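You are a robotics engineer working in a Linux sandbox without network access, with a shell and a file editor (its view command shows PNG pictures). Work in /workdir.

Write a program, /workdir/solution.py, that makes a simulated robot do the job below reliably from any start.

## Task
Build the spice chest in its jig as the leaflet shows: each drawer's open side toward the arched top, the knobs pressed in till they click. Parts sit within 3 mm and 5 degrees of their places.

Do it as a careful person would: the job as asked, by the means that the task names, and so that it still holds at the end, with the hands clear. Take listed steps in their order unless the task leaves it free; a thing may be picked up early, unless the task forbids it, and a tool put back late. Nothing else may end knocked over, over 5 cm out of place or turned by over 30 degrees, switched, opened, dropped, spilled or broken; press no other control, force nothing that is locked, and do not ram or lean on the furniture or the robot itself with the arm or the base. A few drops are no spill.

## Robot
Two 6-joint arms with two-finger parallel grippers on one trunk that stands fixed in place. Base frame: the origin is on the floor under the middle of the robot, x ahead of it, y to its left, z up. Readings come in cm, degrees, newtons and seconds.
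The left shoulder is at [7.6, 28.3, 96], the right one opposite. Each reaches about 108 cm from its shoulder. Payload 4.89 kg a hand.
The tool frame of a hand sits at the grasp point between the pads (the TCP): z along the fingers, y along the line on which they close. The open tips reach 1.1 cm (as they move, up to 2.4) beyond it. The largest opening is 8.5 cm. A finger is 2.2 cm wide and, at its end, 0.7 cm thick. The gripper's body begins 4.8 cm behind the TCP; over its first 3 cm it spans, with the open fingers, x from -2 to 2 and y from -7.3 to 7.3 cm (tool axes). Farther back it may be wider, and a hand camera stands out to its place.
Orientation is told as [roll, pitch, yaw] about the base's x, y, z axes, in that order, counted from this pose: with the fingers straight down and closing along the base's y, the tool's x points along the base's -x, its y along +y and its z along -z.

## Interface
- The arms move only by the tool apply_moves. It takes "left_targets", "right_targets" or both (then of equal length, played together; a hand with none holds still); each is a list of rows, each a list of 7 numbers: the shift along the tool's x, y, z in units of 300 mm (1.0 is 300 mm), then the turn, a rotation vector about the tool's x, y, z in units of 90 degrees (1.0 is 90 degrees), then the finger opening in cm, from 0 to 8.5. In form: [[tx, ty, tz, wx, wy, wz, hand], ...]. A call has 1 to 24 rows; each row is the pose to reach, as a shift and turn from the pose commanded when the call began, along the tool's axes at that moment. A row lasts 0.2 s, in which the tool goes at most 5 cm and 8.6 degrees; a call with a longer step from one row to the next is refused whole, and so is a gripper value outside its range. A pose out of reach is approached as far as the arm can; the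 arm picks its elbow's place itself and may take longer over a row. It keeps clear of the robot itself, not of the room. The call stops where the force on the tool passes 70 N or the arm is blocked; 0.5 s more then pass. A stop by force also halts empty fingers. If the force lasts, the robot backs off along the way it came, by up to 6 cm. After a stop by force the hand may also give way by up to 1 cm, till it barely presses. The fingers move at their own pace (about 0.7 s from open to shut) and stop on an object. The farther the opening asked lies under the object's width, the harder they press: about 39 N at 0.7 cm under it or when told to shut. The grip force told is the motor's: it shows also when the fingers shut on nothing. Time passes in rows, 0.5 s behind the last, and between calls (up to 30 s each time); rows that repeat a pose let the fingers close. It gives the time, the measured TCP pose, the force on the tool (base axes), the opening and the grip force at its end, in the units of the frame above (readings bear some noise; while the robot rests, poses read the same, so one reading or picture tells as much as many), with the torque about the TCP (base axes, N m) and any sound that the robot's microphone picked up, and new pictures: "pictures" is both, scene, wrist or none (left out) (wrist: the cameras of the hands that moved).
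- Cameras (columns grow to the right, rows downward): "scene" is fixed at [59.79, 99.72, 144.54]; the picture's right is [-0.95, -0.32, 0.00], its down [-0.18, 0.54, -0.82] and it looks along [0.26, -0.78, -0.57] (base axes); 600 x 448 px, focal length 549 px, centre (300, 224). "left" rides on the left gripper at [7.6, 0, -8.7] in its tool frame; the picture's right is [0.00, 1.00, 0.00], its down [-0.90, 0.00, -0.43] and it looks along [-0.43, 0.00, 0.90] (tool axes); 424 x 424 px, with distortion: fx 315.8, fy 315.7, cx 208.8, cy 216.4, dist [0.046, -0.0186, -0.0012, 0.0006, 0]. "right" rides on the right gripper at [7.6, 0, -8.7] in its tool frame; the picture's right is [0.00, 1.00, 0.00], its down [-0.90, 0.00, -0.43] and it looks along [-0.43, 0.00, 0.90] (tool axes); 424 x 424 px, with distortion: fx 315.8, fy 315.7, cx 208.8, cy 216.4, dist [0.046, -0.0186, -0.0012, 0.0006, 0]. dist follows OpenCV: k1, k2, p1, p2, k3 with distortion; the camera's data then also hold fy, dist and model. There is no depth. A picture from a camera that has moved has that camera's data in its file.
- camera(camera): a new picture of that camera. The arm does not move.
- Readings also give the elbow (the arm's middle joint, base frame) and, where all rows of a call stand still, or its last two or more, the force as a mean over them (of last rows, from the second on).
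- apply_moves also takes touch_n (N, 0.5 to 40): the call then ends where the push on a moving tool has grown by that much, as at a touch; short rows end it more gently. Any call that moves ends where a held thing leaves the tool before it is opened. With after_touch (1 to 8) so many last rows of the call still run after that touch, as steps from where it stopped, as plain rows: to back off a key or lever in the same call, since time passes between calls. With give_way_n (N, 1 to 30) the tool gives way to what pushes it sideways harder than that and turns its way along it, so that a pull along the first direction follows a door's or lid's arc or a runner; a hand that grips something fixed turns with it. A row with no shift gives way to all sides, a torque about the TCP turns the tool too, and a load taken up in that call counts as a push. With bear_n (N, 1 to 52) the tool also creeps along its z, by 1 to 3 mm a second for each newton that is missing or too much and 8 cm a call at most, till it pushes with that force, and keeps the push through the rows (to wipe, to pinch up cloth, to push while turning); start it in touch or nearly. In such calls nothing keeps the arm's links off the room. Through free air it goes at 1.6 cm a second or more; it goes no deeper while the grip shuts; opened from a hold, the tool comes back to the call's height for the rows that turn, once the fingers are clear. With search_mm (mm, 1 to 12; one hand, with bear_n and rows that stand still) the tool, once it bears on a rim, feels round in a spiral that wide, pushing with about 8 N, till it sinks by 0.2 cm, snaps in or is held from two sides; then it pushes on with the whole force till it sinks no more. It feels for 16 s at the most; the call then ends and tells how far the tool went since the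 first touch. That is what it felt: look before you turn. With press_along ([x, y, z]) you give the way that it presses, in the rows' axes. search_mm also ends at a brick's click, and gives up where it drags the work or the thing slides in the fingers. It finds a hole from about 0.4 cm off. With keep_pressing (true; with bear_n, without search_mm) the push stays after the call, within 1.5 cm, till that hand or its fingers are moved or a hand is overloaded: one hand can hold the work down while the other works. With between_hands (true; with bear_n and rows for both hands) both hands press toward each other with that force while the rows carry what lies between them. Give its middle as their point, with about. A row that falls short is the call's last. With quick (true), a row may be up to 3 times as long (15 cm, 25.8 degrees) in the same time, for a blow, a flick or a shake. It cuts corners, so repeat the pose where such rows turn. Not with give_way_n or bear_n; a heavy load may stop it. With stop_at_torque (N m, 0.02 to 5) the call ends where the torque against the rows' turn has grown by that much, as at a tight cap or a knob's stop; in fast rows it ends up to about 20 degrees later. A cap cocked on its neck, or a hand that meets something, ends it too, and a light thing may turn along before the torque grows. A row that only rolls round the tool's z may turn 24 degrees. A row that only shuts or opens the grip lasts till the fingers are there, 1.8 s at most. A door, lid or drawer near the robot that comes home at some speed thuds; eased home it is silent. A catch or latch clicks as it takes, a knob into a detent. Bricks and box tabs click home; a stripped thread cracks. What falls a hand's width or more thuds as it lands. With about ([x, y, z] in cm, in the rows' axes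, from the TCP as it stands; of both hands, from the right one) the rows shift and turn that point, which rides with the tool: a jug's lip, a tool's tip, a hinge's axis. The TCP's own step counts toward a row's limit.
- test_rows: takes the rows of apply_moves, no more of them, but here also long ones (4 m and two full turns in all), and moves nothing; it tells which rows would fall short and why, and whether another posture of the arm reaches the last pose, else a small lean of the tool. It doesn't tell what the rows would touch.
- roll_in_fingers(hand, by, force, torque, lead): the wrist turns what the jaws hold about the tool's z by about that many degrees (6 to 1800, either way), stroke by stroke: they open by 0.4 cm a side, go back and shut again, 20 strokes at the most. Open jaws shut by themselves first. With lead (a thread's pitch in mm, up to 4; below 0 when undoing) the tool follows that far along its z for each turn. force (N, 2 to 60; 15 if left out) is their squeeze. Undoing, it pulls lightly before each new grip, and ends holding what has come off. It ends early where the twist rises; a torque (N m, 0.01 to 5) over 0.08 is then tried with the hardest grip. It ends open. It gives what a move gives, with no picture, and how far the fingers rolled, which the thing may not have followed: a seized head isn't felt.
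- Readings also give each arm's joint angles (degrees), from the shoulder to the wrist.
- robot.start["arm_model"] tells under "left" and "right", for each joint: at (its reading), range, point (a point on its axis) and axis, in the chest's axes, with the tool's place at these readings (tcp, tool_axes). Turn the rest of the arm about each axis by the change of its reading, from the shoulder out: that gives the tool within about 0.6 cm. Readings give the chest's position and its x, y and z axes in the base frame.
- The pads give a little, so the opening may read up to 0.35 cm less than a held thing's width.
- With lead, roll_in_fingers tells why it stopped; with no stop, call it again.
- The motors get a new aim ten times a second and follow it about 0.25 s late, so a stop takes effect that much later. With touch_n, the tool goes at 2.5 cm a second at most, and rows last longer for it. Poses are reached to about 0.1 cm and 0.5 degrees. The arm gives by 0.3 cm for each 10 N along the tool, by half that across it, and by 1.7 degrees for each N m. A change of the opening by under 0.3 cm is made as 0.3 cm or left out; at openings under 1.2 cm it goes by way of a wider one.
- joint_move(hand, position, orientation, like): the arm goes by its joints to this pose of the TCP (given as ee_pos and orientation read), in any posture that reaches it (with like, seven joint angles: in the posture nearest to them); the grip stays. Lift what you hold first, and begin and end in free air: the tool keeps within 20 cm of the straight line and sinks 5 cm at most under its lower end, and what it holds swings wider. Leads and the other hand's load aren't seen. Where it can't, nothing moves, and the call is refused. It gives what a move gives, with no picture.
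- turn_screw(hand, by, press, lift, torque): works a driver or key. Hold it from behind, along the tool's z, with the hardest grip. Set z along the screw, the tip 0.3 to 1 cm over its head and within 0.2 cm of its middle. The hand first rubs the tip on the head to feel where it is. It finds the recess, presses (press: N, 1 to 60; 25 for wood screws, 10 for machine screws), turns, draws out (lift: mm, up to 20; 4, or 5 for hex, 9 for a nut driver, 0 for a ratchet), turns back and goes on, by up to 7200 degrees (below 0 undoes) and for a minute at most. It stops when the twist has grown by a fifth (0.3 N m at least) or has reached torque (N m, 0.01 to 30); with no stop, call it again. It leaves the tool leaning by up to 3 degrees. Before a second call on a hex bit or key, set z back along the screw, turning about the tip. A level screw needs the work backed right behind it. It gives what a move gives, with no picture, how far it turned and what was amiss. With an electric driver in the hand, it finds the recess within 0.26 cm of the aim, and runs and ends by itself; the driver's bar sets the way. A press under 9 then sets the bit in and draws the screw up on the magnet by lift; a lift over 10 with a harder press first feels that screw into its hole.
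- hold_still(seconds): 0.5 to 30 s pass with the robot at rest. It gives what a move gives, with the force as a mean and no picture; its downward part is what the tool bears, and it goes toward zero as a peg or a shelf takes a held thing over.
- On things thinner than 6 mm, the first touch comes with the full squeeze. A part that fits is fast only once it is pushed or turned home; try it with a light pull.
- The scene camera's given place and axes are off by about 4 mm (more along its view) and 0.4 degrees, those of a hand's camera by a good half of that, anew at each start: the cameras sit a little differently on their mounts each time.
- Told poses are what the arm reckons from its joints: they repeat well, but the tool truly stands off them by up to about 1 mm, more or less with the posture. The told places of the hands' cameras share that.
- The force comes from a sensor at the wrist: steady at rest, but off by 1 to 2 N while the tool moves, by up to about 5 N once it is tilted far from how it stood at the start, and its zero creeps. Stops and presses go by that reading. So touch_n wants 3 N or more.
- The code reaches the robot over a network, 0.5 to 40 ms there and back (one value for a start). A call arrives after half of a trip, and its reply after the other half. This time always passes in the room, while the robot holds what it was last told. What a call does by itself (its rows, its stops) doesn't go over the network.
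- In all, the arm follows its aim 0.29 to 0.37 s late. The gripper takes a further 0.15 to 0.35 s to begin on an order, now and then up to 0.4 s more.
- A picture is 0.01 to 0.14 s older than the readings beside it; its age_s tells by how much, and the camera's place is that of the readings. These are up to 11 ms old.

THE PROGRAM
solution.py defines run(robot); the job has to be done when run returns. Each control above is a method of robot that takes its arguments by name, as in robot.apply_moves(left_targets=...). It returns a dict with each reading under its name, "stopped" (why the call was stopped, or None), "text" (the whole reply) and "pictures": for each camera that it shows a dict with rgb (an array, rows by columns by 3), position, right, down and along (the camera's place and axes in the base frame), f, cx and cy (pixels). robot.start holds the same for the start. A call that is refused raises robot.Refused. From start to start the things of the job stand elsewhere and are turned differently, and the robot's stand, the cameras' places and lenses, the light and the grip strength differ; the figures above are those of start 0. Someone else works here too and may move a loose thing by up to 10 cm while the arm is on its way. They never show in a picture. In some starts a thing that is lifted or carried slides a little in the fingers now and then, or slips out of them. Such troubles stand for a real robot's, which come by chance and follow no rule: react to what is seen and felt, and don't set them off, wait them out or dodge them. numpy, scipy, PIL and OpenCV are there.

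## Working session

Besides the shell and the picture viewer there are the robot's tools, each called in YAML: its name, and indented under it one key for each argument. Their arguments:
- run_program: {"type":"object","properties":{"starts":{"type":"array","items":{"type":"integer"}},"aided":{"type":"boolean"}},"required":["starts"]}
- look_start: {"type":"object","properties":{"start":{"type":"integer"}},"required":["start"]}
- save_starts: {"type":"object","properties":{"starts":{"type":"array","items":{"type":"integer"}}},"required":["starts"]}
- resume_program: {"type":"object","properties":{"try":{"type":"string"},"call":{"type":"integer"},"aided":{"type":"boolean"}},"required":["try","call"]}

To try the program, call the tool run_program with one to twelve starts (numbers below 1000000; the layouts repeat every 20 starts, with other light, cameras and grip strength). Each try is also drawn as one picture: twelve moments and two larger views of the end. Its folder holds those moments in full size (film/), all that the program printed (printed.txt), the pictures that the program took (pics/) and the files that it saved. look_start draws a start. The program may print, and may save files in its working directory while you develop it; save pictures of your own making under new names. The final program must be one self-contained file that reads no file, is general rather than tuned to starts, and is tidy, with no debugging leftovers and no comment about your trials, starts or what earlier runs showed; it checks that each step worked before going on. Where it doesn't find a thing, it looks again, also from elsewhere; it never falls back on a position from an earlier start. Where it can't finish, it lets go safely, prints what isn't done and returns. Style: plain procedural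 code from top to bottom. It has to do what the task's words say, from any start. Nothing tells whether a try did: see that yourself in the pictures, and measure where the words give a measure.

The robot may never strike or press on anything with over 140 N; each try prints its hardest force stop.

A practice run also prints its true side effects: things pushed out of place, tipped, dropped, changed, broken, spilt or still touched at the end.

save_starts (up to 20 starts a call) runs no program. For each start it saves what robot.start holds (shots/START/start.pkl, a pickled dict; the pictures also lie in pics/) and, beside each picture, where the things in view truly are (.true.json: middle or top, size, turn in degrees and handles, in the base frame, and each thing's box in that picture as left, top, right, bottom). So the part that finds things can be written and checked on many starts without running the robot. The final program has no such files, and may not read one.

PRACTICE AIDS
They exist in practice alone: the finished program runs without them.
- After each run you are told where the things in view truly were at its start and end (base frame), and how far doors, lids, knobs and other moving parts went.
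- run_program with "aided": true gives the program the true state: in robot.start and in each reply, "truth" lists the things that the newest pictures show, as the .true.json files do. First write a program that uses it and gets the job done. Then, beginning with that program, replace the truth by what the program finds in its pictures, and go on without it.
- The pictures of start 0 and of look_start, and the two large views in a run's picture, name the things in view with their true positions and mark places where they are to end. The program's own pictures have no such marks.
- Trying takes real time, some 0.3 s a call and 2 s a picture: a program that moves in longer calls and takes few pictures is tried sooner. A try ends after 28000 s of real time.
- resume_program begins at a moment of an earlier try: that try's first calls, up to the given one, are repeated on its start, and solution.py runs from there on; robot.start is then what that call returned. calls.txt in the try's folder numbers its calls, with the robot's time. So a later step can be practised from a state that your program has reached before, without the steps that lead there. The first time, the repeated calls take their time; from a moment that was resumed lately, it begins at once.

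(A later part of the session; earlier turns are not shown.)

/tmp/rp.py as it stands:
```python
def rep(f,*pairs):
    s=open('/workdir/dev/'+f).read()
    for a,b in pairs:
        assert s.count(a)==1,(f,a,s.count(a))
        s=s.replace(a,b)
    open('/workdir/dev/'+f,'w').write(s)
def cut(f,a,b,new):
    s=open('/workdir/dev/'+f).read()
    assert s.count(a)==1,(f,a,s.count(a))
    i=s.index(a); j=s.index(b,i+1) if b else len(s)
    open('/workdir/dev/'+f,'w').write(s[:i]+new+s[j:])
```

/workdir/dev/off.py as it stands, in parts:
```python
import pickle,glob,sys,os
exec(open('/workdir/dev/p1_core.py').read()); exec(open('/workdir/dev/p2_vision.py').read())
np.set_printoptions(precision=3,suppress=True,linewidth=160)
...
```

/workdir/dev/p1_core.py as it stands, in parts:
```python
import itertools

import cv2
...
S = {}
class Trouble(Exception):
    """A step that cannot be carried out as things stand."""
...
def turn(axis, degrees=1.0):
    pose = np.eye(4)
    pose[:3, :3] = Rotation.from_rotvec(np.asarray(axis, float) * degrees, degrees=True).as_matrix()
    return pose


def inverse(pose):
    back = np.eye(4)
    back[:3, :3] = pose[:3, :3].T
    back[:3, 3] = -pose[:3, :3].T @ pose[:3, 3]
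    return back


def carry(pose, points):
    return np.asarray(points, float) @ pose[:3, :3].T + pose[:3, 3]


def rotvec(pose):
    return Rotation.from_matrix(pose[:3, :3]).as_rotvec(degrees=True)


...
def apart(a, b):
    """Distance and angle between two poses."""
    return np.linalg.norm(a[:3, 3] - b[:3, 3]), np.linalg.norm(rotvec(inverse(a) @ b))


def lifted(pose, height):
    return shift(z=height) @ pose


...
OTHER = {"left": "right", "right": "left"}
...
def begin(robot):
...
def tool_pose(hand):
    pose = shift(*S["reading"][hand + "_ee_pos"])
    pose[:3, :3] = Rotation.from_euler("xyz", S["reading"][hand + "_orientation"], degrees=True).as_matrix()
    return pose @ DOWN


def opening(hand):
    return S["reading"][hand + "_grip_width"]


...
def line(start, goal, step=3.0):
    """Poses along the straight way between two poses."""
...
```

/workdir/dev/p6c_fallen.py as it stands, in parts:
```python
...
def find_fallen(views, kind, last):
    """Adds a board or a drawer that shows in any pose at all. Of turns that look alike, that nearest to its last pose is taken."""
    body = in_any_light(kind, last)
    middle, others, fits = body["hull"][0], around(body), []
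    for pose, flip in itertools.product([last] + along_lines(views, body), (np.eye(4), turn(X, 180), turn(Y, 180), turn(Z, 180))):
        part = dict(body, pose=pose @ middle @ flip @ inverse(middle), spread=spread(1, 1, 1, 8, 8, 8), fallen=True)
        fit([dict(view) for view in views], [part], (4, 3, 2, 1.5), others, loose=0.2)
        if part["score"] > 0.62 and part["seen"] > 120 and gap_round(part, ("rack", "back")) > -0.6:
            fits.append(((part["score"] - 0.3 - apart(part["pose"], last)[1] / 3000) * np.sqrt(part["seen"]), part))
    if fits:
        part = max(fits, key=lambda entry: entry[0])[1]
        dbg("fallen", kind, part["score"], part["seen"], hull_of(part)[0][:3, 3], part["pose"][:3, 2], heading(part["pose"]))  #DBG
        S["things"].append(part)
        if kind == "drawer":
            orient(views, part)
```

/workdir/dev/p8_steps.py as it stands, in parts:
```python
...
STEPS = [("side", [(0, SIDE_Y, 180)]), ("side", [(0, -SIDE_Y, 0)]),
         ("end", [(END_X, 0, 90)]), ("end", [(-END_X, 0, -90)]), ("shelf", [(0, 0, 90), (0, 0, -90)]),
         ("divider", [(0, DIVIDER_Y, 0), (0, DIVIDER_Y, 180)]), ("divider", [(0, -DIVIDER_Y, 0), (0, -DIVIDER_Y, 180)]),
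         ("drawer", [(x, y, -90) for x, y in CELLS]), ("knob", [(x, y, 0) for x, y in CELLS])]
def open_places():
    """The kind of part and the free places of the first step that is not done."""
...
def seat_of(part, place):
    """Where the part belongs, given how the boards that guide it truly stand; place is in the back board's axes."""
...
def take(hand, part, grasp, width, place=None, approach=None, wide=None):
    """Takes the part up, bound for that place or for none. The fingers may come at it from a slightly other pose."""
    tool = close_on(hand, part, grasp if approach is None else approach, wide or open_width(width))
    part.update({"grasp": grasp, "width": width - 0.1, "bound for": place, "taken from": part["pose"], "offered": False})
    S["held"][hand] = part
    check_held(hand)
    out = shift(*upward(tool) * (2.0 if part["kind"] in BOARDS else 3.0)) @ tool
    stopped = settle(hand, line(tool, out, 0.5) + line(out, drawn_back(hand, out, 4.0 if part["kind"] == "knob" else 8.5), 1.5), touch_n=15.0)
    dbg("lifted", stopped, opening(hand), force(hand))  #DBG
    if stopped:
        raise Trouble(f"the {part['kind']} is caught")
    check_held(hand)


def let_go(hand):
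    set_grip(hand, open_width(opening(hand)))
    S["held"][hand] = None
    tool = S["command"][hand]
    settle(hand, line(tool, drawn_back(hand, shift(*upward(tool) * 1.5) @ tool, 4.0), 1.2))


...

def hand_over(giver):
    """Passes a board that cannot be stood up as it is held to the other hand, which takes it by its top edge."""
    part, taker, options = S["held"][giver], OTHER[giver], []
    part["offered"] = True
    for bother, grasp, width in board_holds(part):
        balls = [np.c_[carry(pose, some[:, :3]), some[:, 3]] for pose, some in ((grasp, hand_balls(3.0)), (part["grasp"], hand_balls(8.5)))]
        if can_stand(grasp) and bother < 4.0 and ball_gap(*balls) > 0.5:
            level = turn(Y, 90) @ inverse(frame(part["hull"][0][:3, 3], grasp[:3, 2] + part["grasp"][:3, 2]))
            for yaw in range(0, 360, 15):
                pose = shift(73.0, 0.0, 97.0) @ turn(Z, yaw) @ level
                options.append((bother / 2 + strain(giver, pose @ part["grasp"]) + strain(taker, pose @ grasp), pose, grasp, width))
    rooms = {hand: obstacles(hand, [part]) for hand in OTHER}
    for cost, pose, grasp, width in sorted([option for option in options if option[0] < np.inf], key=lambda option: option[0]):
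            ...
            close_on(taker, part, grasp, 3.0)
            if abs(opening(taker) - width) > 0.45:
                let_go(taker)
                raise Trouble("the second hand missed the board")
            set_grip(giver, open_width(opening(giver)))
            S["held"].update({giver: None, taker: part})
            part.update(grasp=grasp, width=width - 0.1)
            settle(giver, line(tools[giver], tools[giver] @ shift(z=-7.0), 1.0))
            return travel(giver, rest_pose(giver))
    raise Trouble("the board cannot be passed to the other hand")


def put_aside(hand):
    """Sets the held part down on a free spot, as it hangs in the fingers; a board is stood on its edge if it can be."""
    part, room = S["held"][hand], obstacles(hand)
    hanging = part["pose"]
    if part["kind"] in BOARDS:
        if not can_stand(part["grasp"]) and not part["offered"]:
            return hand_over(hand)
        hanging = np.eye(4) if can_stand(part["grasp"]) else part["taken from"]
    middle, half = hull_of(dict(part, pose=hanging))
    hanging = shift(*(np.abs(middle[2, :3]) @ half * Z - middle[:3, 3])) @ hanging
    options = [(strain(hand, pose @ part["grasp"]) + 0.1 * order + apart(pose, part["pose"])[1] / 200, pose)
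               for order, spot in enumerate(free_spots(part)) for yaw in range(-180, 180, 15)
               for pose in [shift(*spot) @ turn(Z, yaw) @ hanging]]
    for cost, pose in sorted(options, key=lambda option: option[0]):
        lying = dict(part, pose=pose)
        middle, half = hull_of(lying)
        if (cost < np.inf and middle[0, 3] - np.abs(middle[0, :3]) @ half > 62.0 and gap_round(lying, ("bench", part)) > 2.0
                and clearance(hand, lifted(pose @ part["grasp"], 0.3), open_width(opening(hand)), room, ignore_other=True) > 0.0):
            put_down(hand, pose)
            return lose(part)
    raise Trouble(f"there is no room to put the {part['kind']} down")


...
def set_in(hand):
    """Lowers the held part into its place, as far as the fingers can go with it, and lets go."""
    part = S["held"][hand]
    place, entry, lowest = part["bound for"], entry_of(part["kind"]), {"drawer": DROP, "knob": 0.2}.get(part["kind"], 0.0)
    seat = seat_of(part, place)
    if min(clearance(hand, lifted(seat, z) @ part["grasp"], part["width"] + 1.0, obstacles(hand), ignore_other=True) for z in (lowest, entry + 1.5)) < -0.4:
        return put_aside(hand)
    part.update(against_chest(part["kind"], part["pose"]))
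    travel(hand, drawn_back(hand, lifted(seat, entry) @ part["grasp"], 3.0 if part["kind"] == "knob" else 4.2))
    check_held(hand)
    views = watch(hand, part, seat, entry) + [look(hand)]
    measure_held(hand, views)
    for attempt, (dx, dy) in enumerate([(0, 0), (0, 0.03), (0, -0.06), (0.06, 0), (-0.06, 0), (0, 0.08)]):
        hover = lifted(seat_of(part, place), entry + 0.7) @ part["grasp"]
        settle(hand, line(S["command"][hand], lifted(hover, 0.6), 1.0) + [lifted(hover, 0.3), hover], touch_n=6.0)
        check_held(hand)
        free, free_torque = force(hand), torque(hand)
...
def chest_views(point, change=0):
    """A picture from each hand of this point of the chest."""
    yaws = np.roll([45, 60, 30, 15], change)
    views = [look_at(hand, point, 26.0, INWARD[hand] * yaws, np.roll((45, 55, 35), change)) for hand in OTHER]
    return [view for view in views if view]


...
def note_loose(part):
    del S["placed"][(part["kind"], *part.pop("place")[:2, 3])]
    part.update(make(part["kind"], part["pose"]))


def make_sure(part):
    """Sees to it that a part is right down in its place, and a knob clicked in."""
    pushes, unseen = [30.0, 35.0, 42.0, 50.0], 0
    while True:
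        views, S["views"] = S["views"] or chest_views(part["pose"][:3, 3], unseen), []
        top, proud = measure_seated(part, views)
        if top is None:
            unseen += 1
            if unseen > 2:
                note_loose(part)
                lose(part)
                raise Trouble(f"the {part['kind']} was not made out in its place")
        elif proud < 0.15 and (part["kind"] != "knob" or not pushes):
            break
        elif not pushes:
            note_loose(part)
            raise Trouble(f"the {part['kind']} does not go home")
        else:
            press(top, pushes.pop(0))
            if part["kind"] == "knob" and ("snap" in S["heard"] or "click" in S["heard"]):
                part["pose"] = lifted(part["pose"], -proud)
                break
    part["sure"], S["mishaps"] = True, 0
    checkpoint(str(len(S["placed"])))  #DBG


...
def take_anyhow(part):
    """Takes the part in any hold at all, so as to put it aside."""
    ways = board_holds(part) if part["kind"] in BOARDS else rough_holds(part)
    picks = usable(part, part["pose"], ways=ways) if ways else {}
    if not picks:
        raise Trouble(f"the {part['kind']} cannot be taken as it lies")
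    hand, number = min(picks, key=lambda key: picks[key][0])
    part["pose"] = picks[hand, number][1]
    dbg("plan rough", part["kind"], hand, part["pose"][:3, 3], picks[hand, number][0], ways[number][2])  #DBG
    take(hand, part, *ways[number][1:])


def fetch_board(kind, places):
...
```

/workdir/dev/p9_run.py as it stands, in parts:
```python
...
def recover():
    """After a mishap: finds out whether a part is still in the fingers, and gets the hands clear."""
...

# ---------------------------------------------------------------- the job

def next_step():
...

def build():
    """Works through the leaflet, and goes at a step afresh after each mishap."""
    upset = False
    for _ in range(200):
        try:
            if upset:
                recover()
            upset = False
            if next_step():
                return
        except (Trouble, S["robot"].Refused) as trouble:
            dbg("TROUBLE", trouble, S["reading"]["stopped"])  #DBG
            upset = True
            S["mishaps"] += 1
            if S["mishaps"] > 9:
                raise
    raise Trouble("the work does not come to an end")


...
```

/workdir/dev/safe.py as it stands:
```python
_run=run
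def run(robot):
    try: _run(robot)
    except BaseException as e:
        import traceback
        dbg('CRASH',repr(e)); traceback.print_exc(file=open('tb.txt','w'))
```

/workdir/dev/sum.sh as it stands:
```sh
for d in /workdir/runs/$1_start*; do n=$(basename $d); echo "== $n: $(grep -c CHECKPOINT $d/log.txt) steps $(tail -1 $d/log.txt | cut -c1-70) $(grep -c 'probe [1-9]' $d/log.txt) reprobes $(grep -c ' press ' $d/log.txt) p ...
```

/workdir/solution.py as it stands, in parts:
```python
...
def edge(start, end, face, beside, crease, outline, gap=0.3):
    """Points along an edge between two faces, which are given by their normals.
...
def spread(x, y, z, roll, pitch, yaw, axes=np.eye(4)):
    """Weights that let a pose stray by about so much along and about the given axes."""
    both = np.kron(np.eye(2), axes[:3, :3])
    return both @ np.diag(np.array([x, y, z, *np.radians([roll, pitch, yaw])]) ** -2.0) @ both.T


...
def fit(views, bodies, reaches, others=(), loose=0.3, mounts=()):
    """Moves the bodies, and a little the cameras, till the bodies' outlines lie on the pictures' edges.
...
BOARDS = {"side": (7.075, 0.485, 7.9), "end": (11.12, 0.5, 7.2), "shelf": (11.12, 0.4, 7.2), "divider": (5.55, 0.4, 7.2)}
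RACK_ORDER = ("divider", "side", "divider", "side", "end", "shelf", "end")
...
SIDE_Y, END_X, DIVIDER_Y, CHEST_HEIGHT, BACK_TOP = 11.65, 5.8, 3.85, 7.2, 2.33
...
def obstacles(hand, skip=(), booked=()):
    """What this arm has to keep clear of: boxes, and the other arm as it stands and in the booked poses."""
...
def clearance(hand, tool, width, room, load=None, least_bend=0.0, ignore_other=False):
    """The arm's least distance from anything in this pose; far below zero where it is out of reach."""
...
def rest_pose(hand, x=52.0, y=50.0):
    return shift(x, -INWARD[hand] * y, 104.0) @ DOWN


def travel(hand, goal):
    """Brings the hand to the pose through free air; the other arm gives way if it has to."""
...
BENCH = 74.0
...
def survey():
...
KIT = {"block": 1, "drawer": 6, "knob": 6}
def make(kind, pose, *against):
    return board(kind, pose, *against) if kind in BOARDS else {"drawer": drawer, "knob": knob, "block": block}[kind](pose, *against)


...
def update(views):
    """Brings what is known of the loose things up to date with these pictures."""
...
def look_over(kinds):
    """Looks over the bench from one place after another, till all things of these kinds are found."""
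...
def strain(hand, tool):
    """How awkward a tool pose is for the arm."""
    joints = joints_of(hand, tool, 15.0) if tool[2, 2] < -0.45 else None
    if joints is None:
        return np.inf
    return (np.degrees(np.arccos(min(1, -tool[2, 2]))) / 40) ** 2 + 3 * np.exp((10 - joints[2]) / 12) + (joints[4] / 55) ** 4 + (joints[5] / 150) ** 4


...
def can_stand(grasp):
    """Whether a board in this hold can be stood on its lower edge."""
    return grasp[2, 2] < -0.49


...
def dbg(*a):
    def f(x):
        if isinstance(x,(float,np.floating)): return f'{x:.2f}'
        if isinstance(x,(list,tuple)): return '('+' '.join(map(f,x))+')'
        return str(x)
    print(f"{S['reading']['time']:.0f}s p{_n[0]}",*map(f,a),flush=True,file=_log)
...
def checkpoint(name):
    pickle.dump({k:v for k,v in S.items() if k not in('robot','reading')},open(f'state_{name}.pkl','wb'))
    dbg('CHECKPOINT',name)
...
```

View /workdir/runs/029_start78/film.png

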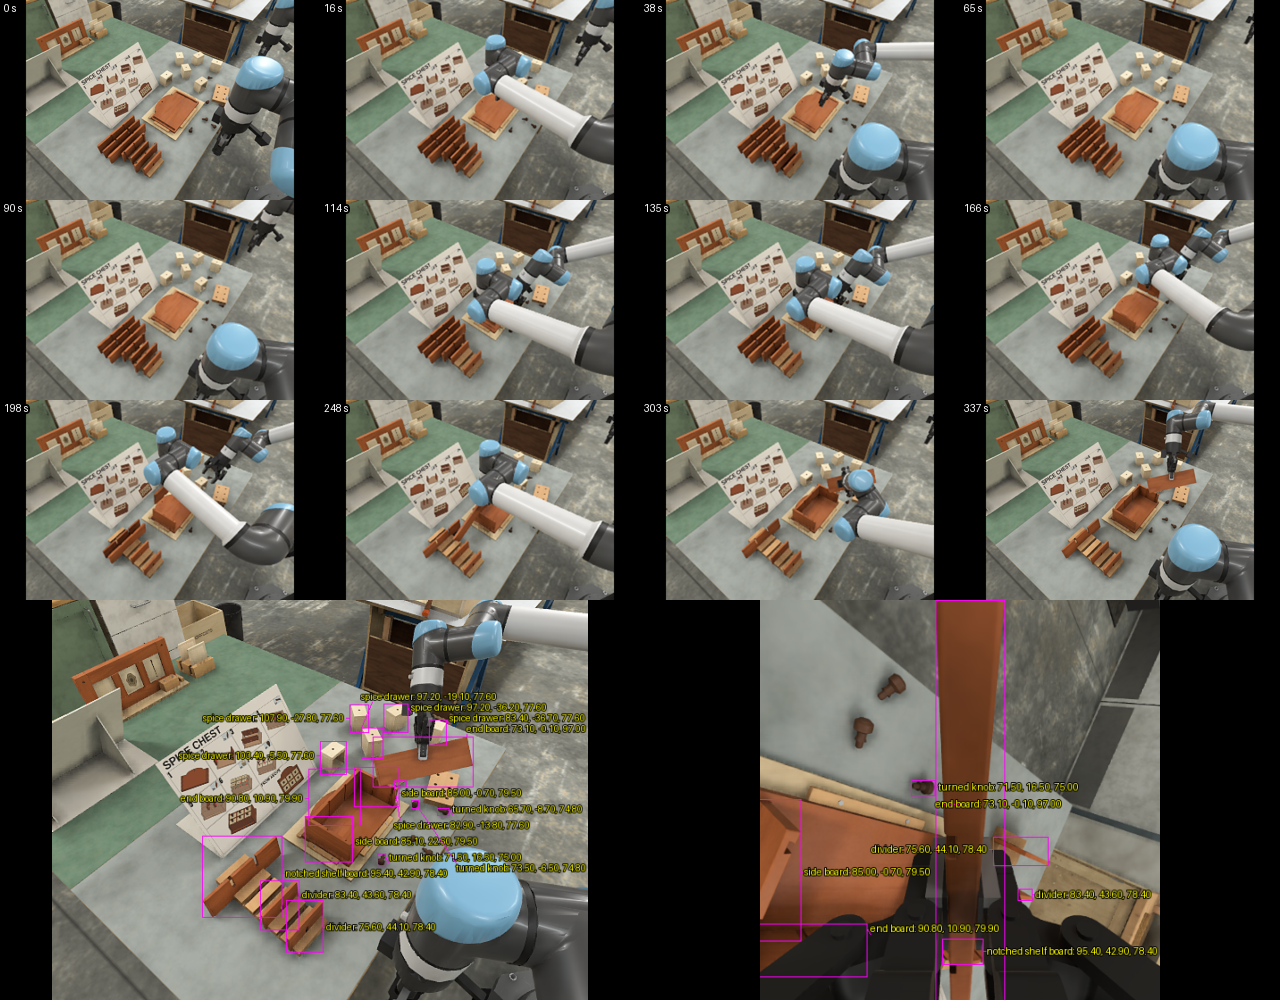

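```bash
cd /workdir/runs; grep -H "not where it was\|gone \|not made out where" */log.txt 2>/dev/null | sed 's/stopped in row.*//; s/  */ /g' | cut -c1-120 | awk -F: '{c[$1]++; if(c[$1]<=2) print}' | tail -30; ls | wc -l; du -sh /workdir/runs; df -h /workdir | tail -1
```

```text
016_start13/log.txt:178s p25 gone knob [ 68.9 -10.4 84.07] 0.00 67.00
020_start13/log.txt:436s p89 gone knob [ 98.65 -18.86 75.04] 0.00 71.00
021_start13/log.txt:561s p2 TROUBLE the drawer is not where it was None
022_start44/log.txt:440s p81 gone knob [ 82.09 -44.05 74.99] 0.22 91.00
022_start44/log.txt:653s p121 gone knob [ 97.51 -14.85 74.97] 0.53 80.00
022_start47/log.txt:792s p142 TROUBLE the knob is not where it was None
022_start47/log.txt:812s p144 TROUBLE the knob is not where it was None
023_start40/log.txt:573s p109 gone knob [98.96 -7.33 75.01] 0.23 74.00
023_start40/log.txt:741s p139 TROUBLE the knob was not made out where it lay None
023_start42/log.txt:646s p123 gone knob [ 88.77 -48.62 74.88] 0.00 69.00
023_start42/log.txt:756s p144 TROUBLE the knob was not made out where it lay None
023_start45/log.txt:455s p87 gone knob [ 99.14 -17.34 75.03] 0.16 70.00
023_start46/log.txt:390s p77 gone knob [ 73.26 -15.9 75.02] 0.69 83.00
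023_start46/log.txt:450s p87 gone knob [ 87.98 -12.59 75. ] 0.16 73.00
023_start48/log.txt:464s p87 gone knob [ 85.37 -39.96 74.96] 0.06 85.00
023_start49/log.txt:611s p119 TROUBLE the drawer was not made out where it lay None
023_start49/log.txt:624s p122 TROUBLE the drawer was not made out where it lay None
023_start50/log.txt:760s p139 TROUBLE the knob was not made out where it lay None
023_start50/log.txt:1254s p198 TROUBLE the knob was not made out where it lay None
024_start40/log.txt:465s p87 gone knob [ 74.24 -18.37 77.2 ] 0.14 85.00
024_start40/log.txt:579s p107 gone knob [98.99 -7.34 74.99] 0.15 91.00
024_start42/log.txt:430s p78 gone knob [101.3 -45.4 74.89] 0.47 98.00
024_start42/log.txt:639s p118 gone knob [ 88.74 -48.61 74.88] 0.27 90.00
024_start44/log.txt:519s p95 gone knob [ 82.02 -44.09 74.99] 0.15 99.00
024_start44/log.txt:738s p135 gone knob [ 97.6 -14.77 74.86] 0.52 82.00
024_start45/log.txt:475s p89 gone knob [ 99.18 -17.31 74.99] 0.17 87.00
024_start45/log.txt:725s p131 gone knob [62.24 -8.88 74.71] 0.33 83.00
024_start46/log.txt:403s p77 gone knob [ 73.29 -15.88 75.02] 0.54 98.00
024_start46/log.txt:464s p87 gone knob [ 88.04 -12.6 74.98] 0.20 100.00
029_start62/log.txt:281s p46 gone knob [68.3 4.66 75.07] 0.07 290.00
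76
5.1G	/workdir/runs
/dev/vda        252G  6.7G   75G   9% /
```

```bash
cd /workdir/dev; mkdir -p old/c5; cp p*_*.py old/c5/; cat > /tmp/e1.py <<'E'
exec(open('/tmp/rp.py').read())
rep('p6c_fallen.py',('''        part = max(fits, key=lambda entry: entry[0])[1]
''','''        part = max(fits, key=lambda entry: entry[0])[1]
        if kind in ("side", "end") and apart(part["pose"] @ middle @ turn(Y, 180), last)[1] < apart(part["pose"], last)[1]:
            part["pose"] = part["pose"] @ middle @ turn(Y, 180) @ inverse(middle)
'''))
rep('p8_steps.py',
('"offered": False})','"passed": 0})'),
('''    part["offered"] = True
''','''    part["passed"] += 1
'''),
('''    """Passes a board that cannot be stood up as it is held to the other hand, which takes it by its top edge."""''',
 '''    """Passes a board to the other hand, which takes it by its top edge."""'''),
('''            return travel(giver, rest_pose(giver))
''','''            send_on(taker)
            return travel(giver, rest_pose(giver))
'''),
('''def hand_over(giver):''','''def send_on(hand):
    """Binds a board that is due, and held well enough by its top edge, for its place."""
    part, (kind, places) = S["held"][hand], open_places()
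    if part["kind"] == kind and kind in BOARDS and part["grasp"][2, 2] < -0.66 and abs(part["grasp"][0, 3]) < 0.7 * BOARDS[kind][0]:
        part["bound for"] = min(places, key=lambda place: strain(hand, seat_of(part, place) @ part["grasp"]))


def hand_over(giver):'''),
('''        if not can_stand(part["grasp"]) and not part["offered"]:''','''        if not can_stand(part["grasp"]) and not part["passed"]:'''),
('''    raise Trouble(f"there is no room to put the {part['kind']} down")''','''    if part["kind"] in BOARDS and part["passed"] < 3:
        return hand_over(hand)
    raise Trouble(f"there is no room to put the {part['kind']} down")'''),
('''    take(hand, part, *ways[number][1:])
''','''    take(hand, part, *ways[number][1:])
    send_on(hand)
'''),
('''    if min(clearance(hand, lifted(seat, z) @ part["grasp"], part["width"] + 1.0, obstacles(hand), ignore_other=True) for z in (lowest, entry + 1.5)) < -0.4:
        return put_aside(hand)
''','''    if min(clearance(hand, lifted(seat, z) @ part["grasp"], part["width"] + 1.0, obstacles(hand), ignore_other=True) for z in (lowest, entry + 1.5)) < -0.4:
        part["bound for"] = None
        return put_aside(hand)
'''),
('''        elif proud < 0.15 and (part["kind"] != "knob" or not pushes):''','''        elif proud < 0.15 and (part["kind"] != "knob" or part.get("clicked") or not pushes):'''),
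('''                part["pose"] = lifted(part["pose"], -proud)
''','''                part.update(pose=lifted(part["pose"], -proud), clicked=True)
'''),
('''    del S["placed"][(part["kind"], *part.pop("place")[:2, 3])]
    part.update(make(part["kind"], part["pose"]))
''','''    del S["placed"][(part["kind"], *part.pop("place")[:2, 3])]
    part.update(make(part["kind"], part["pose"]), clicked=False)
'''))
cut('p9_run.py','def build():','ZZZZ','') if False else None
s=open('p9_run.py').read()
s=s[:s.index('def build():')]+'''def get_ready():
    """Finds the jig, the boards and the loose things."""
    S["things"] = []
    survey()
    travel("left", rest_pose("left"))
    look_over(["block", "drawer"])
    del S["fixtures"]["unseen"]
    checkpoint("survey")  #DBG
    return True


def look_at_chest():
    """Goes over the finished chest once more; a part that does not show in its place has to be made sure of again."""
    views = chest_views(carry(S["back"]["pose"], (0, 0, CHEST_HEIGHT)))
    for part in S["placed"].values():
        probe = dict(part, spread=spread(0.1, 0.1, 0.2, 1.0, 0.5, 0.5))
        fit([dict(view) for view in views], [probe], (4, 3, 2, 1.5), [S["back"]] + [other for other in S["placed"].values() if other is not part], loose=0.3)
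        distance, angle = apart(probe["pose"], part["pose"])
        dbg("FINAL", part["kind"], probe["score"], probe["seen"], distance, angle)  #DBG
        part["sure"] = probe["seen"] < 40 or probe["score"] > 0.4 and distance < 0.25
    return True


def rest_arms():
    for hand in OTHER:
        travel(hand, rest_pose(hand))
    return True


def keep_at(step):
    """Repeats the step till it says that it is done, and goes at it afresh after each mishap."""
    upset = False
    for _ in range(200):
        try:
            if upset:
                recover()
            upset = False
            if step():
                return
        except (Trouble, S["robot"].Refused) as trouble:
            dbg("TROUBLE", trouble, S["reading"]["stopped"])  #DBG
            upset = True
            S["mishaps"] += 1
            if S["mishaps"] > 9:
                raise
    raise Trouble("the work does not come to an end")


def give_up():
    """Sets down whatever is held, gets the hands clear and tells what is not done."""
    for hand in OTHER:
        for way_out in (put_aside, set_down_here) if S["held"][hand] else ():
            with contextlib.suppress(Trouble, S["robot"].Refused):
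                if S["held"][hand]:
                    S["held"][hand]["passed"] = 3
                    way_out(hand)
    with contextlib.suppress(Trouble, S["robot"].Refused):
        rest_arms()
    done = [part["kind"] for part in S["placed"].values() if part["sure"]]
    for kind in dict(STEPS):
        count = KIT.get(kind, RACK_ORDER.count(kind))
        if done.count(kind) < count:
            print(f"Not in place: {count - done.count(kind)} of {count} ({kind}).")


def run(robot):
    begin(robot)
    try:
        for step in (get_ready, next_step, look_at_chest, next_step, rest_arms):
            keep_at(step)
        print("The spice chest is built.")
        dbg("DONE")  #DBG
    except (Trouble, robot.Refused) as trouble:
        print(f"The spice chest is not finished: {trouble}.")
        give_up()
        dbg("GAVE UP", trouble)  #DBG
'''
s=s.replace('''# ---------------------------------------------------------------- the job
''','''def set_down_here(hand):
    """Lowers the held part straight down till it rests on something, and lets go."""
    tool = S["command"][hand]
    play(hand, line(tool, lifted(tool, BENCH + 1.0 - tool[2, 3]), 0.5), touch_n=4.0)
    let_go(hand)


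# ---------------------------------------------------------------- the job
''')
open('p9_run.py','w').write(s)
rep('p1_core.py',('import itertools\n','import contextlib\nimport itertools\n'))
E
python3 /tmp/e1.py; cat > stop.py <<'E'
SALT=2; DROP_PARTS=range(7,13); DROP_ROWS=(7,30)
E
cat > drop.py <<'E'
# dev only: lets parts fall at chosen moments, so that the recovery can be practised
_play=play
_D={'rows':0}
def _plan_drop():
    rng=np.random.default_rng(int(abs(S['robot'].start['left_ee_pos'][0]*1000+S['robot'].start['right_ee_pos'][1]*100))+SALT)
    return [(int(rng.choice(p)), int(rng.integers(*DROP_ROWS))) for p in DROP_PARTS]
def play(hand,poses,**o):
    if 'plan' not in _D: _D['plan']=_plan_drop(); dbg('DROP PLAN',_D['plan'])
    part=S['held'][hand]
    moving=apart(poses[-1],S['command'][hand])[0]>0.5
    if part is None or not _D['plan'] or len(S['placed'])<_D['plan'][0][0] or not moving: return _play(hand,poses,**o)
    r=_D['plan'][0][1]
    if _D['rows']+len(poses)<=r:
        _D['rows']+=len(poses); return _play(hand,poses,**o)
    n=max(0,r-_D['rows']); _D['plan'].pop(0); _D['rows']=0
    poses=(poses+poses[-1:]*4)[:n+4]; w=opening(hand)+0.5
    if len(poses)>24: _play(hand,poses[:-24]); poses=poses[-24:]
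    steps=[inverse(S['command'][hand])@p for p in poses]
    rows=[[*(s[:3,3]/30),*(rotvec(s)/90),min(8.5,w) if i>=len(steps)-4 else 0.0] for i,s in enumerate(steps)]
    S['reading']=S['robot'].apply_moves(**{hand+'_targets':np.array(rows).tolist()}); S['command'][hand]=poses[-1]
    part['pose']=tool_pose(hand)@inverse(part['grasp'])
    dbg('DROPPED',part['kind'],S['reading'].get('heard'),tool_pose(hand)[:3,3])
    raise Trouble('a part slipped out of the fingers')
_seek=seek
def seek(part):
    _D['k']=_D.get('k',0)+1; checkpoint('lost%d'%_D['k'])
    return _seek(part)
E
echo "SALT=2; DROP_PARTS=[range(7,13),range(13,19)]; DROP_ROWS=(7,30)" > stop.py
sh mk.sh "drop.py stop.py safe.py"; python3 -c "import ast;ast.parse(open('/workdir/solution.py').read())"; cat mk.sh
```

```text
cd /workdir/dev; cat p[0-9]*_*.py dbg.py $1 > ../solution.py; python3 -m pyflakes ../solution.py 2>/dev/null || python3 -m py_compile ../solution.py
```

run_program:
  starts: [83,94,91,95,98,99,90,92]

```text
start 83: the program ran to its end; ended at 4012 s after 1649 calls; force stops 0; side effects: none; picture: runs/030_start83/film.png
truly, at the start (base frame, cm): divider middle [71.1, 26.8, 78.4], turned -74.0 degrees; side board middle [74.8, 27.8, 78.7], turned -74.0 degrees; divider middle [78.6, 28.9, 78.4], turned 106.0 degrees; side board middle [82.3, 30.0, 78.7], turned 106.0 degrees; end board middle [86.1, 31.1, 78.4], turned -74.0 degrees; notched shelf board middle [89.8, 32.2, 78.4], turned -74.0 degrees; end board middle [93.6, 33.3, 78.4], turned 106.0 degrees; spice drawer middle [68.0, -42.8, 77.6], turned 46.0 degrees; spice drawer middle [89.4, -20.0, 77.6], turned 82.0 degrees; spice drawer middle [69.6, -8.8, 77.6], turned 19.0 degrees; spice drawer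 middle [89.7, -48.3, 77.6], turned 86.0 degrees; spice drawer middle [108.7, -25.9, 77.6], turned -122.0 degrees; spice drawer middle [81.9, -47.3, 77.6], turned 85.0 degrees; turned knob middle [92.8, -37.9, 75.0], turned 140.0 degrees; turned knob middle [62.3, -23.7, 75.6], turned 35.0 degrees; turned knob middle [89.5, -32.5, 75.0], turned 149.0 degrees
truly, at the end (base frame, cm): divider middle [85.1, -2.9, 79.9], turned 0.0 degrees; side board middle [85.1, -10.7, 79.5], turned 0.0 degrees; divider middle [85.1, 4.8, 79.9], turned -180.0 degrees; side board middle [85.1, 12.6, 79.5], turned -180.0 degrees; end board middle [79.3, 0.9, 79.9], turned -90.0 degrees; notched shelf board middle [85.1, 1.0, 79.9], turned -90.0 degrees; end board middle [90.9, 1.0, 79.9], turned 90.0 degrees; spice drawer middle [87.9, 0.9, 79.9], turned -90.0 degrees; spice drawer middle [82.2, -6.7, 79.9], turned -90.0 degrees; spice drawer middle [87.9, -6.7, 79.9], turned -90.0 degrees; spice drawer middle [82.3, 1.0, 79.9], turned -90.0 degrees; spice drawer middle [87.9, 8.7, 79.9], turned -90.0 degrees; spice drawer middle [82.3, 8.7, 79.9], turned -90.0 degrees; turned knob middle [82.3, 8.7, 84.2], turned -164.0 degrees; turned knob middle [82.2, -6.7, 84.2], turned 51.0 degrees; turned knob middle [85.2, -20.2, 75.6], turned 174.0 degrees
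The spice chest is not finished: the work does not come to an end.
Not in place: 1 of 6 (knob).

start 94: the program ran to its end; ended at 1738 s after 776 calls; force stops 0; side effects: none; picture: runs/030_start94/film.png
truly, at the start (base frame, cm): divider middle [66.3, 30.2, 78.4], turned -82.0 degrees; side board middle [70.2, 30.8, 78.7], turned -82.0 degrees; divider middle [74.0, 31.3, 78.4], turned 98.0 degrees; side board middle [77.9, 31.9, 78.7], turned 98.0 degrees; end board middle [81.8, 32.5, 78.4], turned -82.0 degrees; notched shelf board middle [85.6, 33.0, 78.4], turned -82.0 degrees; end board middle [89.5, 33.6, 78.4], turned 98.0 degrees; spice drawer middle [72.7, -54.0, 77.6], turned -73.0 degrees; spice drawer middle [104.5, -21.7, 77.6], turned 140.0 degrees; spice drawer middle [66.4, -43.2, 77.6], turned 95.0 degrees; spice drawer middle [96.6, -47.6, 77.6], turned -97.0 degrees; spice drawer middle [69.7, -17.5, 77.6], turned 67.0 degrees; spice drawer middle [107.0, -36.6, 77.6], turned -16.0 degrees; turned knob middle [63.1, -30.3, 75.6], turned -2.0 degrees; turned knob middle [76.3, -30.0, 75.0], turned 99.0 degrees; turned knob middle [98.6, -55.4, 75.0], turned -70.0 degrees
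truly, at the end (base frame, cm): divider middle [85.0, -7.9, 79.9], turned 0.0 degrees; side board middle [85.0, -15.7, 79.5], turned 0.0 degrees; divider middle [85.0, -0.2, 79.9], turned 180.0 degrees; side board middle [85.1, 7.6, 79.5], turned 180.0 degrees; end board middle [79.2, -4.0, 79.9], turned -90.0 degrees; notched shelf board middle [85.0, -4.0, 79.9], turned -90.0 degrees; end board middle [90.8, -4.1, 79.9], turned 90.0 degrees; spice drawer middle [87.9, -11.7, 79.9], turned -90.0 degrees; spice drawer middle [87.9, 3.6, 79.9], turned -90.0 degrees; spice drawer middle [82.2, -4.0, 79.9], turned -90.0 degrees; spice drawer middle [87.9, -4.0, 79.9], turned -90.0 degrees; spice drawer middle [82.2, 3.6, 79.9], turned -90.0 degrees; spice drawer middle [82.2, -11.7, 79.9], turned -90.0 degrees; turned knob middle [82.2, -11.7, 84.2], turned 25.0 degrees; turned knob middle [87.9, 3.6, 84.2], turned -140.0 degrees; turned knob middle [82.2, -4.0, 84.2], turned -167.0 degrees
The spice chest is not finished: the knob was not made out where it lay.
Not in place: 1 of 6 (knob).

start 91: the program ran to its end; ended at 1593 s after 687 calls; force stops 0; side effects: none; picture: runs/030_start91/film.png
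truly, at the start (base frame, cm): divider middle [66.7, 17.7, 78.4], turned -62.0 degrees; side board middle [70.1, 19.5, 78.7], turned -62.0 degrees; divider middle [73.6, 21.3, 78.4], turned 118.0 degrees; side board middle [77.0, 23.1, 78.7], turned 118.0 degrees; end board middle [80.5, 25.0, 78.4], turned -62.0 degrees; notched shelf board middle [83.9, 26.8, 78.4], turned -62.0 degrees; end board middle [87.4, 28.6, 78.4], turned 118.0 degrees; spice drawer middle [96.2, -56.4, 77.6], turned -64.0 degrees; spice drawer middle [99.4, -36.0, 77.6], turned -95.0 degrees; spice drawer middle [83.1, -48.4, 77.6], turned -166.0 degrees; spice drawer middle [67.5, -3.9, 77.6], turned 39.0 degrees; spice drawer middle [87.2, -37.8, 77.6], turned -174.0 degrees; spice drawer middle [97.2, -46.9, 77.6], turned 84.0 degrees; turned knob middle [66.3, -26.1, 75.0], turned 126.0 degrees; turned knob middle [88.3, -22.6, 75.0], turned -34.0 degrees; turned knob middle [69.9, -46.1, 75.0], turned 165.0 degrees
truly, at the end (base frame, cm): divider middle [84.9, -0.3, 79.9], turned 0.0 degrees; side board middle [85.0, -15.7, 79.5], turned 0.0 degrees; divider middle [84.9, -8.0, 79.9], turned 180.0 degrees; side board middle [85.0, 7.6, 79.5], turned 180.0 degrees; end board middle [79.1, -4.1, 79.9], turned -90.0 degrees; notched shelf board middle [84.9, -4.1, 79.9], turned -90.0 degrees; end board middle [90.8, -4.1, 79.9], turned 90.0 degrees; spice drawer middle [82.1, -4.1, 79.9], turned -90.0 degrees; spice drawer middle [87.8, 3.6, 79.9], turned -90.0 degrees; spice drawer middle [82.1, 3.6, 79.9], turned -90.0 degrees; spice drawer middle [87.9, -11.8, 79.9], turned -90.0 degrees; spice drawer middle [87.8, -4.2, 79.9], turned -90.0 degrees; spice drawer middle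 [82.1, -11.8, 79.9], turned -90.0 degrees; turned knob middle [82.1, 3.6, 84.2], turned -149.0 degrees; turned knob middle [87.8, 3.6, 84.2], turned -101.0 degrees; turned knob middle [87.9, -11.8, 84.2], turned -164.0 degrees
The spice chest is built.

start 95: the program ran to its end; ended at 1425 s after 630 calls; force stops 0; side effects: none; picture: runs/030_start95/film.png
truly, at the start (base frame, cm): divider middle [73.8, 33.1, 78.4], turned -72.0 degrees; side board middle [77.5, 34.3, 78.7], turned -72.0 degrees; divider middle [81.2, 35.5, 78.4], turned 108.0 degrees; side board middle [84.9, 36.7, 78.7], turned 108.0 degrees; end board middle [88.7, 37.9, 78.4], turned -72.0 degrees; notched shelf board middle [92.4, 39.1, 78.4], turned -72.0 degrees; end board middle [96.1, 40.3, 78.4], turned 108.0 degrees; spice drawer middle [83.3, -46.2, 77.6], turned 157.0 degrees; spice drawer middle [92.1, -35.5, 77.6], turned 180.0 degrees; spice drawer middle [82.5, -16.9, 77.6], turned -123.0 degrees; spice drawer middle [69.2, -0.3, 77.6], turned -127.0 degrees; spice drawer middle [103.2, -22.6, 77.6], turned -53.0 degrees; spice drawer middle [67.2, -35.4, 77.6], turned 13.0 degrees; turned knob middle [67.4, 8.1, 75.0], turned 11.0 degrees; turned knob middle [64.6, -16.4, 75.6], turned -150.0 degrees; turned knob middle [93.9, -10.8, 74.8], turned -29.0 degrees
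truly, at the end (base frame, cm): divider middle [85.0, 2.0, 79.9], turned 0.0 degrees; side board middle [85.0, -5.7, 79.5], turned 0.0 degrees; divider middle [85.0, 9.7, 79.9], turned -180.0 degrees; side board middle [85.0, 17.6, 79.5], turned -180.0 degrees; end board middle [79.2, 5.9, 79.9], turned -90.0 degrees; notched shelf board middle [85.0, 5.9, 79.9], turned -90.0 degrees; end board middle [90.8, 5.9, 79.9], turned 90.0 degrees; spice drawer middle [87.8, -1.8, 79.9], turned -90.0 degrees; spice drawer middle [82.1, -1.8, 79.9], turned -90.0 degrees; spice drawer middle [87.9, 13.6, 79.9], turned -90.0 degrees; spice drawer middle [82.2, 13.5, 79.9], turned -90.0 degrees; spice drawer middle [87.8, 5.9, 79.9], turned -90.0 degrees; spice drawer middle [82.1, 5.8, 79.9], turned -90.0 degrees; turned knob middle [82.2, 13.5, 84.2], turned -113.0 degrees; turned knob middle [82.1, 5.8, 84.2], turned -92.0 degrees; turned knob middle [87.8, 5.9, 84.2], turned 180.0 degrees
The spice chest is built.

start 98: the program ran to its end; ended at 1524 s after 670 calls; force stops 0; side effects: none; picture: runs/030_start98/film.png
truly, at the start (base frame, cm): divider middle [75.6, 44.1, 78.4], turned -93.0 degrees; side board middle [79.5, 43.8, 78.7], turned -93.0 degrees; divider middle [83.4, 43.6, 78.4], turned 87.0 degrees; side board middle [87.3, 43.4, 78.7], turned 87.0 degrees; end board middle [91.1, 43.2, 78.4], turned -93.0 degrees; notched shelf board middle [95.0, 42.9, 78.4], turned -93.0 degrees; end board middle [98.9, 42.7, 78.4], turned 87.0 degrees; spice drawer middle [83.4, -36.7, 77.6], turned -172.0 degrees; spice drawer middle [107.9, -27.8, 77.6], turned 134.0 degrees; spice drawer middle [97.2, -36.2, 77.6], turned -107.0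 degrees; spice drawer middle [103.4, -5.5, 77.6], turned 86.0 degrees; spice drawer middle [97.2, -19.1, 77.6], turned 139.0 degrees; spice drawer middle [82.9, -13.8, 77.6], turned 79.0 degrees; turned knob middle [71.5, 16.5, 75.0], turned -78.0 degrees; turned knob middle [65.7, -8.7, 74.8], turned 78.0 degrees; turned knob middle [82.0, -26.4, 75.0], turned -149.0 degrees
truly, at the end (base frame, cm): divider middle [85.1, 7.1, 79.9], turned -180.0 degrees; side board middle [85.1, 22.6, 79.5], turned -180.0 degrees; divider middle [85.1, 14.7, 79.9], turned 0.0 degrees; side board middle [85.1, -0.7, 79.5], turned 0.0 degrees; end board middle [79.2, 10.9, 79.9], turned -90.0 degrees; notched shelf board middle [85.1, 10.9, 79.9], turned -90.0 degrees; end board middle [90.9, 10.9, 79.9], turned 90.0 degrees; spice drawer middle [82.2, 10.9, 79.9], turned -90.0 degrees; spice drawer middle [88.0, 18.5, 79.9], turned -90.0 degrees; spice drawer middle [88.0, 3.3, 79.9], turned -90.0 degrees; spice drawer middle [82.3, 18.6, 79.9], turned -90.0 degrees; spice drawer middle [87.9, 10.9, 79.9], turned -90.0 degrees; spice drawer middle [82.3, 3.2, 79.9], turned -90.0 degrees; turned knob middle [88.0, 18.5, 84.2], turned 167.0 degrees; turned knob middle [87.9, 10.9, 84.2], turned -78.0 degrees; turned knob middle [82.3, 3.2, 84.2], turned -151.0 degrees
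The spice chest is built.

start 99: the program ran to its end; ended at 1365 s after 614 calls; force stops 0; side effects: none; picture: runs/030_start99/film.png
truly, at the start (base frame, cm): divider middle [75.6, 40.6, 78.4], turned -93.0 degrees; side board middle [79.5, 40.4, 78.7], turned -93.0 degrees; divider middle [83.4, 40.2, 78.4], turned 87.0 degrees; side board middle [87.3, 40.0, 78.7], turned 87.0 degrees; end board middle [91.2, 39.8, 78.4], turned -93.0 degrees; notched shelf board middle [95.1, 39.6, 78.4], turned -93.0 degrees; end board middle [99.0, 39.4, 78.4], turned 87.0 degrees; spice drawer middle [70.8, 12.9, 77.6], turned 71.0 degrees; spice drawer middle [90.2, -29.9, 77.6], turned -40.0 degrees; spice drawer middle [67.9, -39.7, 77.6], turned 102.0 degrees; spice drawer middle [94.8, -14.7, 77.6], turned -61.0 degrees; spice drawer middle [81.7, -22.3, 77.6], turned 89.0 degrees; spice drawer middle [101.1, -25.2, 77.6], turned 33.0 degrees; turned knob middle [64.8, -9.0, 75.0], turned 57.0 degrees; turned knob middle [69.2, 1.8, 74.8], turned -16.0 degrees; turned knob middle [63.0, -3.2, 75.0], turned -7.0 degrees
truly, at the end (base frame, cm): divider middle [85.1, 2.1, 79.9], turned 180.0 degrees; side board middle [85.1, 17.6, 79.5], turned -180.0 degrees; divider middle [85.1, 9.8, 79.9], turned 0.0 degrees; side board middle [85.1, -5.7, 79.5], turned 0.0 degrees; end board middle [79.3, 5.9, 79.9], turned -90.0 degrees; notched shelf board middle [85.1, 5.9, 79.9], turned -90.0 degrees; end board middle [90.9, 5.9, 79.9], turned 90.0 degrees; spice drawer middle [87.9, 13.7, 79.9], turned -90.0 degrees; spice drawer middle [88.0, -1.8, 79.9], turned -90.0 degrees; spice drawer middle [82.2, 5.9, 79.9], turned -90.0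 degrees; spice drawer middle [88.0, 5.9, 79.9], turned -90.0 degrees; spice drawer middle [82.3, 13.6, 79.9], turned -90.0 degrees; spice drawer middle [82.3, -1.7, 79.9], turned -90.0 degrees; turned knob middle [87.9, 13.7, 84.2], turned 167.0 degrees; turned knob middle [82.2, 5.9, 84.2], turned 64.0 degrees; turned knob middle [82.3, 13.6, 84.2], turned 88.0 degrees
The spice chest is built.

start 90: the program ran to its end; ended at 3061 s after 729 calls; force stops 0; side effects: chest knob2 on the floor; chest drawer3 on the floor; picture: runs/030_start90/film.png
truly, at the start (base frame, cm): divider middle [76.1, 49.7, 78.4], turned -79.0 degrees; side board middle [79.9, 50.5, 78.7], turned -79.0 degrees; divider middle [83.7, 51.2, 78.4], turned 101.0 degrees; side board middle [87.6, 51.9, 78.7], turned 101.0 degrees; end board middle [91.4, 52.7, 78.4], turned -79.0 degrees; notched shelf board middle [95.2, 53.4, 78.4], turned -79.0 degrees; end board middle [99.1, 54.2, 78.4], turned 101.0 degrees; spice drawer middle [69.3, -1.1, 77.6], turned -20.0 degrees; spice drawer middle [74.3, -27.4, 77.6], turned -133.0 degrees; spice drawer middle [81.4, -38.3, 77.6], turned -126.0 degrees; spice drawer middle [89.8, -9.5, 77.6], turned 154.0 degrees; spice drawer middle [87.7, -19.8, 77.6], turned -38.0 degrees; spice drawer middle [103.0, -21.0, 77.6], turned -56.0 degrees; turned knob middle [82.3, -9.2, 75.0], turned -174.0 degrees; turned knob middle [99.1, -30.0, 75.0], turned 1.0 degrees; turned knob middle [91.4, -34.3, 75.0], turned 148.0 degrees
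truly, at the end (base frame, cm): divider middle [85.1, 19.8, 79.9], turned 0.0 degrees; side board middle [85.0, 4.3, 79.5], turned 0.0 degrees; divider middle [85.1, 12.1, 79.9], turned -180.0 degrees; side board middle [85.0, 27.7, 79.6], turned 180.0 degrees; end board middle [79.2, 16.0, 79.9], turned -90.0 degrees; notched shelf board middle [85.1, 16.0, 79.9], turned -90.0 degrees; end board middle [90.8, 16.0, 79.9], turned 90.0 degrees; spice drawer middle [87.9, 23.7, 79.9], turned -90.0 degrees; spice drawer middle [82.2, 16.0, 79.9], turned -90.0 degrees; spice drawer middle [82.2, 23.7, 79.9], turned -90.0 degrees; spice drawer middle [82.1, 8.3, 79.9], turned -90.0 degrees; spice drawer middle [87.9, 8.2, 79.9], turned -90.0 degrees; turned knob middle [82.3, -9.2, 75.0], turned -174.0 degrees; turned knob middle [43.0, 8.8, 0.8], turned -78.0 degrees; turned knob middle [99.1, -30.0, 75.0], turned 1.0 degrees; turned knob middle [91.4, -34.3, 75.0], turned 148.0 degrees
The spice chest is not finished: the drawer was not made out where it lay.
Not in place: 1 of 6 (drawer).
Not in place: 6 of 6 (knob).

start 92: the program ran to its end; ended at 1522 s after 656 calls; force stops 0; side effects: none; picture: runs/030_start92/film.png
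truly, at the start (base frame, cm): divider middle [75.8, 39.9, 78.4], turned -78.0 degrees; side board middle [79.6, 40.7, 78.7], turned -78.0 degrees; divider middle [83.4, 41.6, 78.4], turned 102.0 degrees; side board middle [87.3, 42.4, 78.7], turned 102.0 degrees; end board middle [91.1, 43.2, 78.4], turned -78.0 degrees; notched shelf board middle [94.9, 44.1, 78.4], turned -78.0 degrees; end board middle [98.7, 44.9, 78.4], turned 102.0 degrees; spice drawer middle [89.8, -26.4, 77.6], turned -178.0 degrees; spice drawer middle [69.1, -3.0, 77.6], turned 85.0 degrees; spice drawer middle [110.4, -24.8, 77.6], turned -154.0 degrees; spice drawer middle [67.3, 13.0, 77.6], turned 60.0 degrees; spice drawer middle [94.3, -12.9, 77.6], turned -40.0 degrees; spice drawer middle [71.5, -37.5, 77.6], turned -10.0 degrees; turned knob middle [82.8, -23.0, 75.0], turned 138.0 degrees; turned knob middle [65.1, -22.9, 75.0], turned -10.0 degrees; turned knob middle [64.0, -29.0, 75.0], turned -33.0 degrees
truly, at the end (base frame, cm): divider middle [85.0, 7.1, 79.9], turned 0.0 degrees; side board middle [85.0, -0.7, 79.5], turned 0.0 degrees; divider middle [85.0, 14.8, 79.9], turned -180.0 degrees; side board middle [85.0, 22.6, 79.5], turned -180.0 degrees; end board middle [79.2, 10.9, 79.9], turned -90.0 degrees; notched shelf board middle [85.0, 10.9, 79.9], turned -90.0 degrees; end board middle [90.8, 10.9, 79.9], turned 90.0 degrees; spice drawer middle [82.2, 3.2, 79.9], turned -90.0 degrees; spice drawer middle [87.9, 18.6, 79.9], turned -90.0 degrees; spice drawer middle [82.2, 10.9, 79.9], turned -90.0 degrees; spice drawer middle [82.2, 18.7, 79.9], turned -90.0 degrees; spice drawer middle [87.9, 3.3, 79.9], turned -90.0 degrees; spice drawer middle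 [87.9, 10.9, 79.9], turned -90.0 degrees; turned knob middle [87.9, 18.6, 84.2], turned -150.0 degrees; turned knob middle [82.2, 3.2, 84.2], turned 162.0 degrees; turned knob middle [82.2, 18.7, 84.2], turned 69.0 degrees
The spice chest is built.
```

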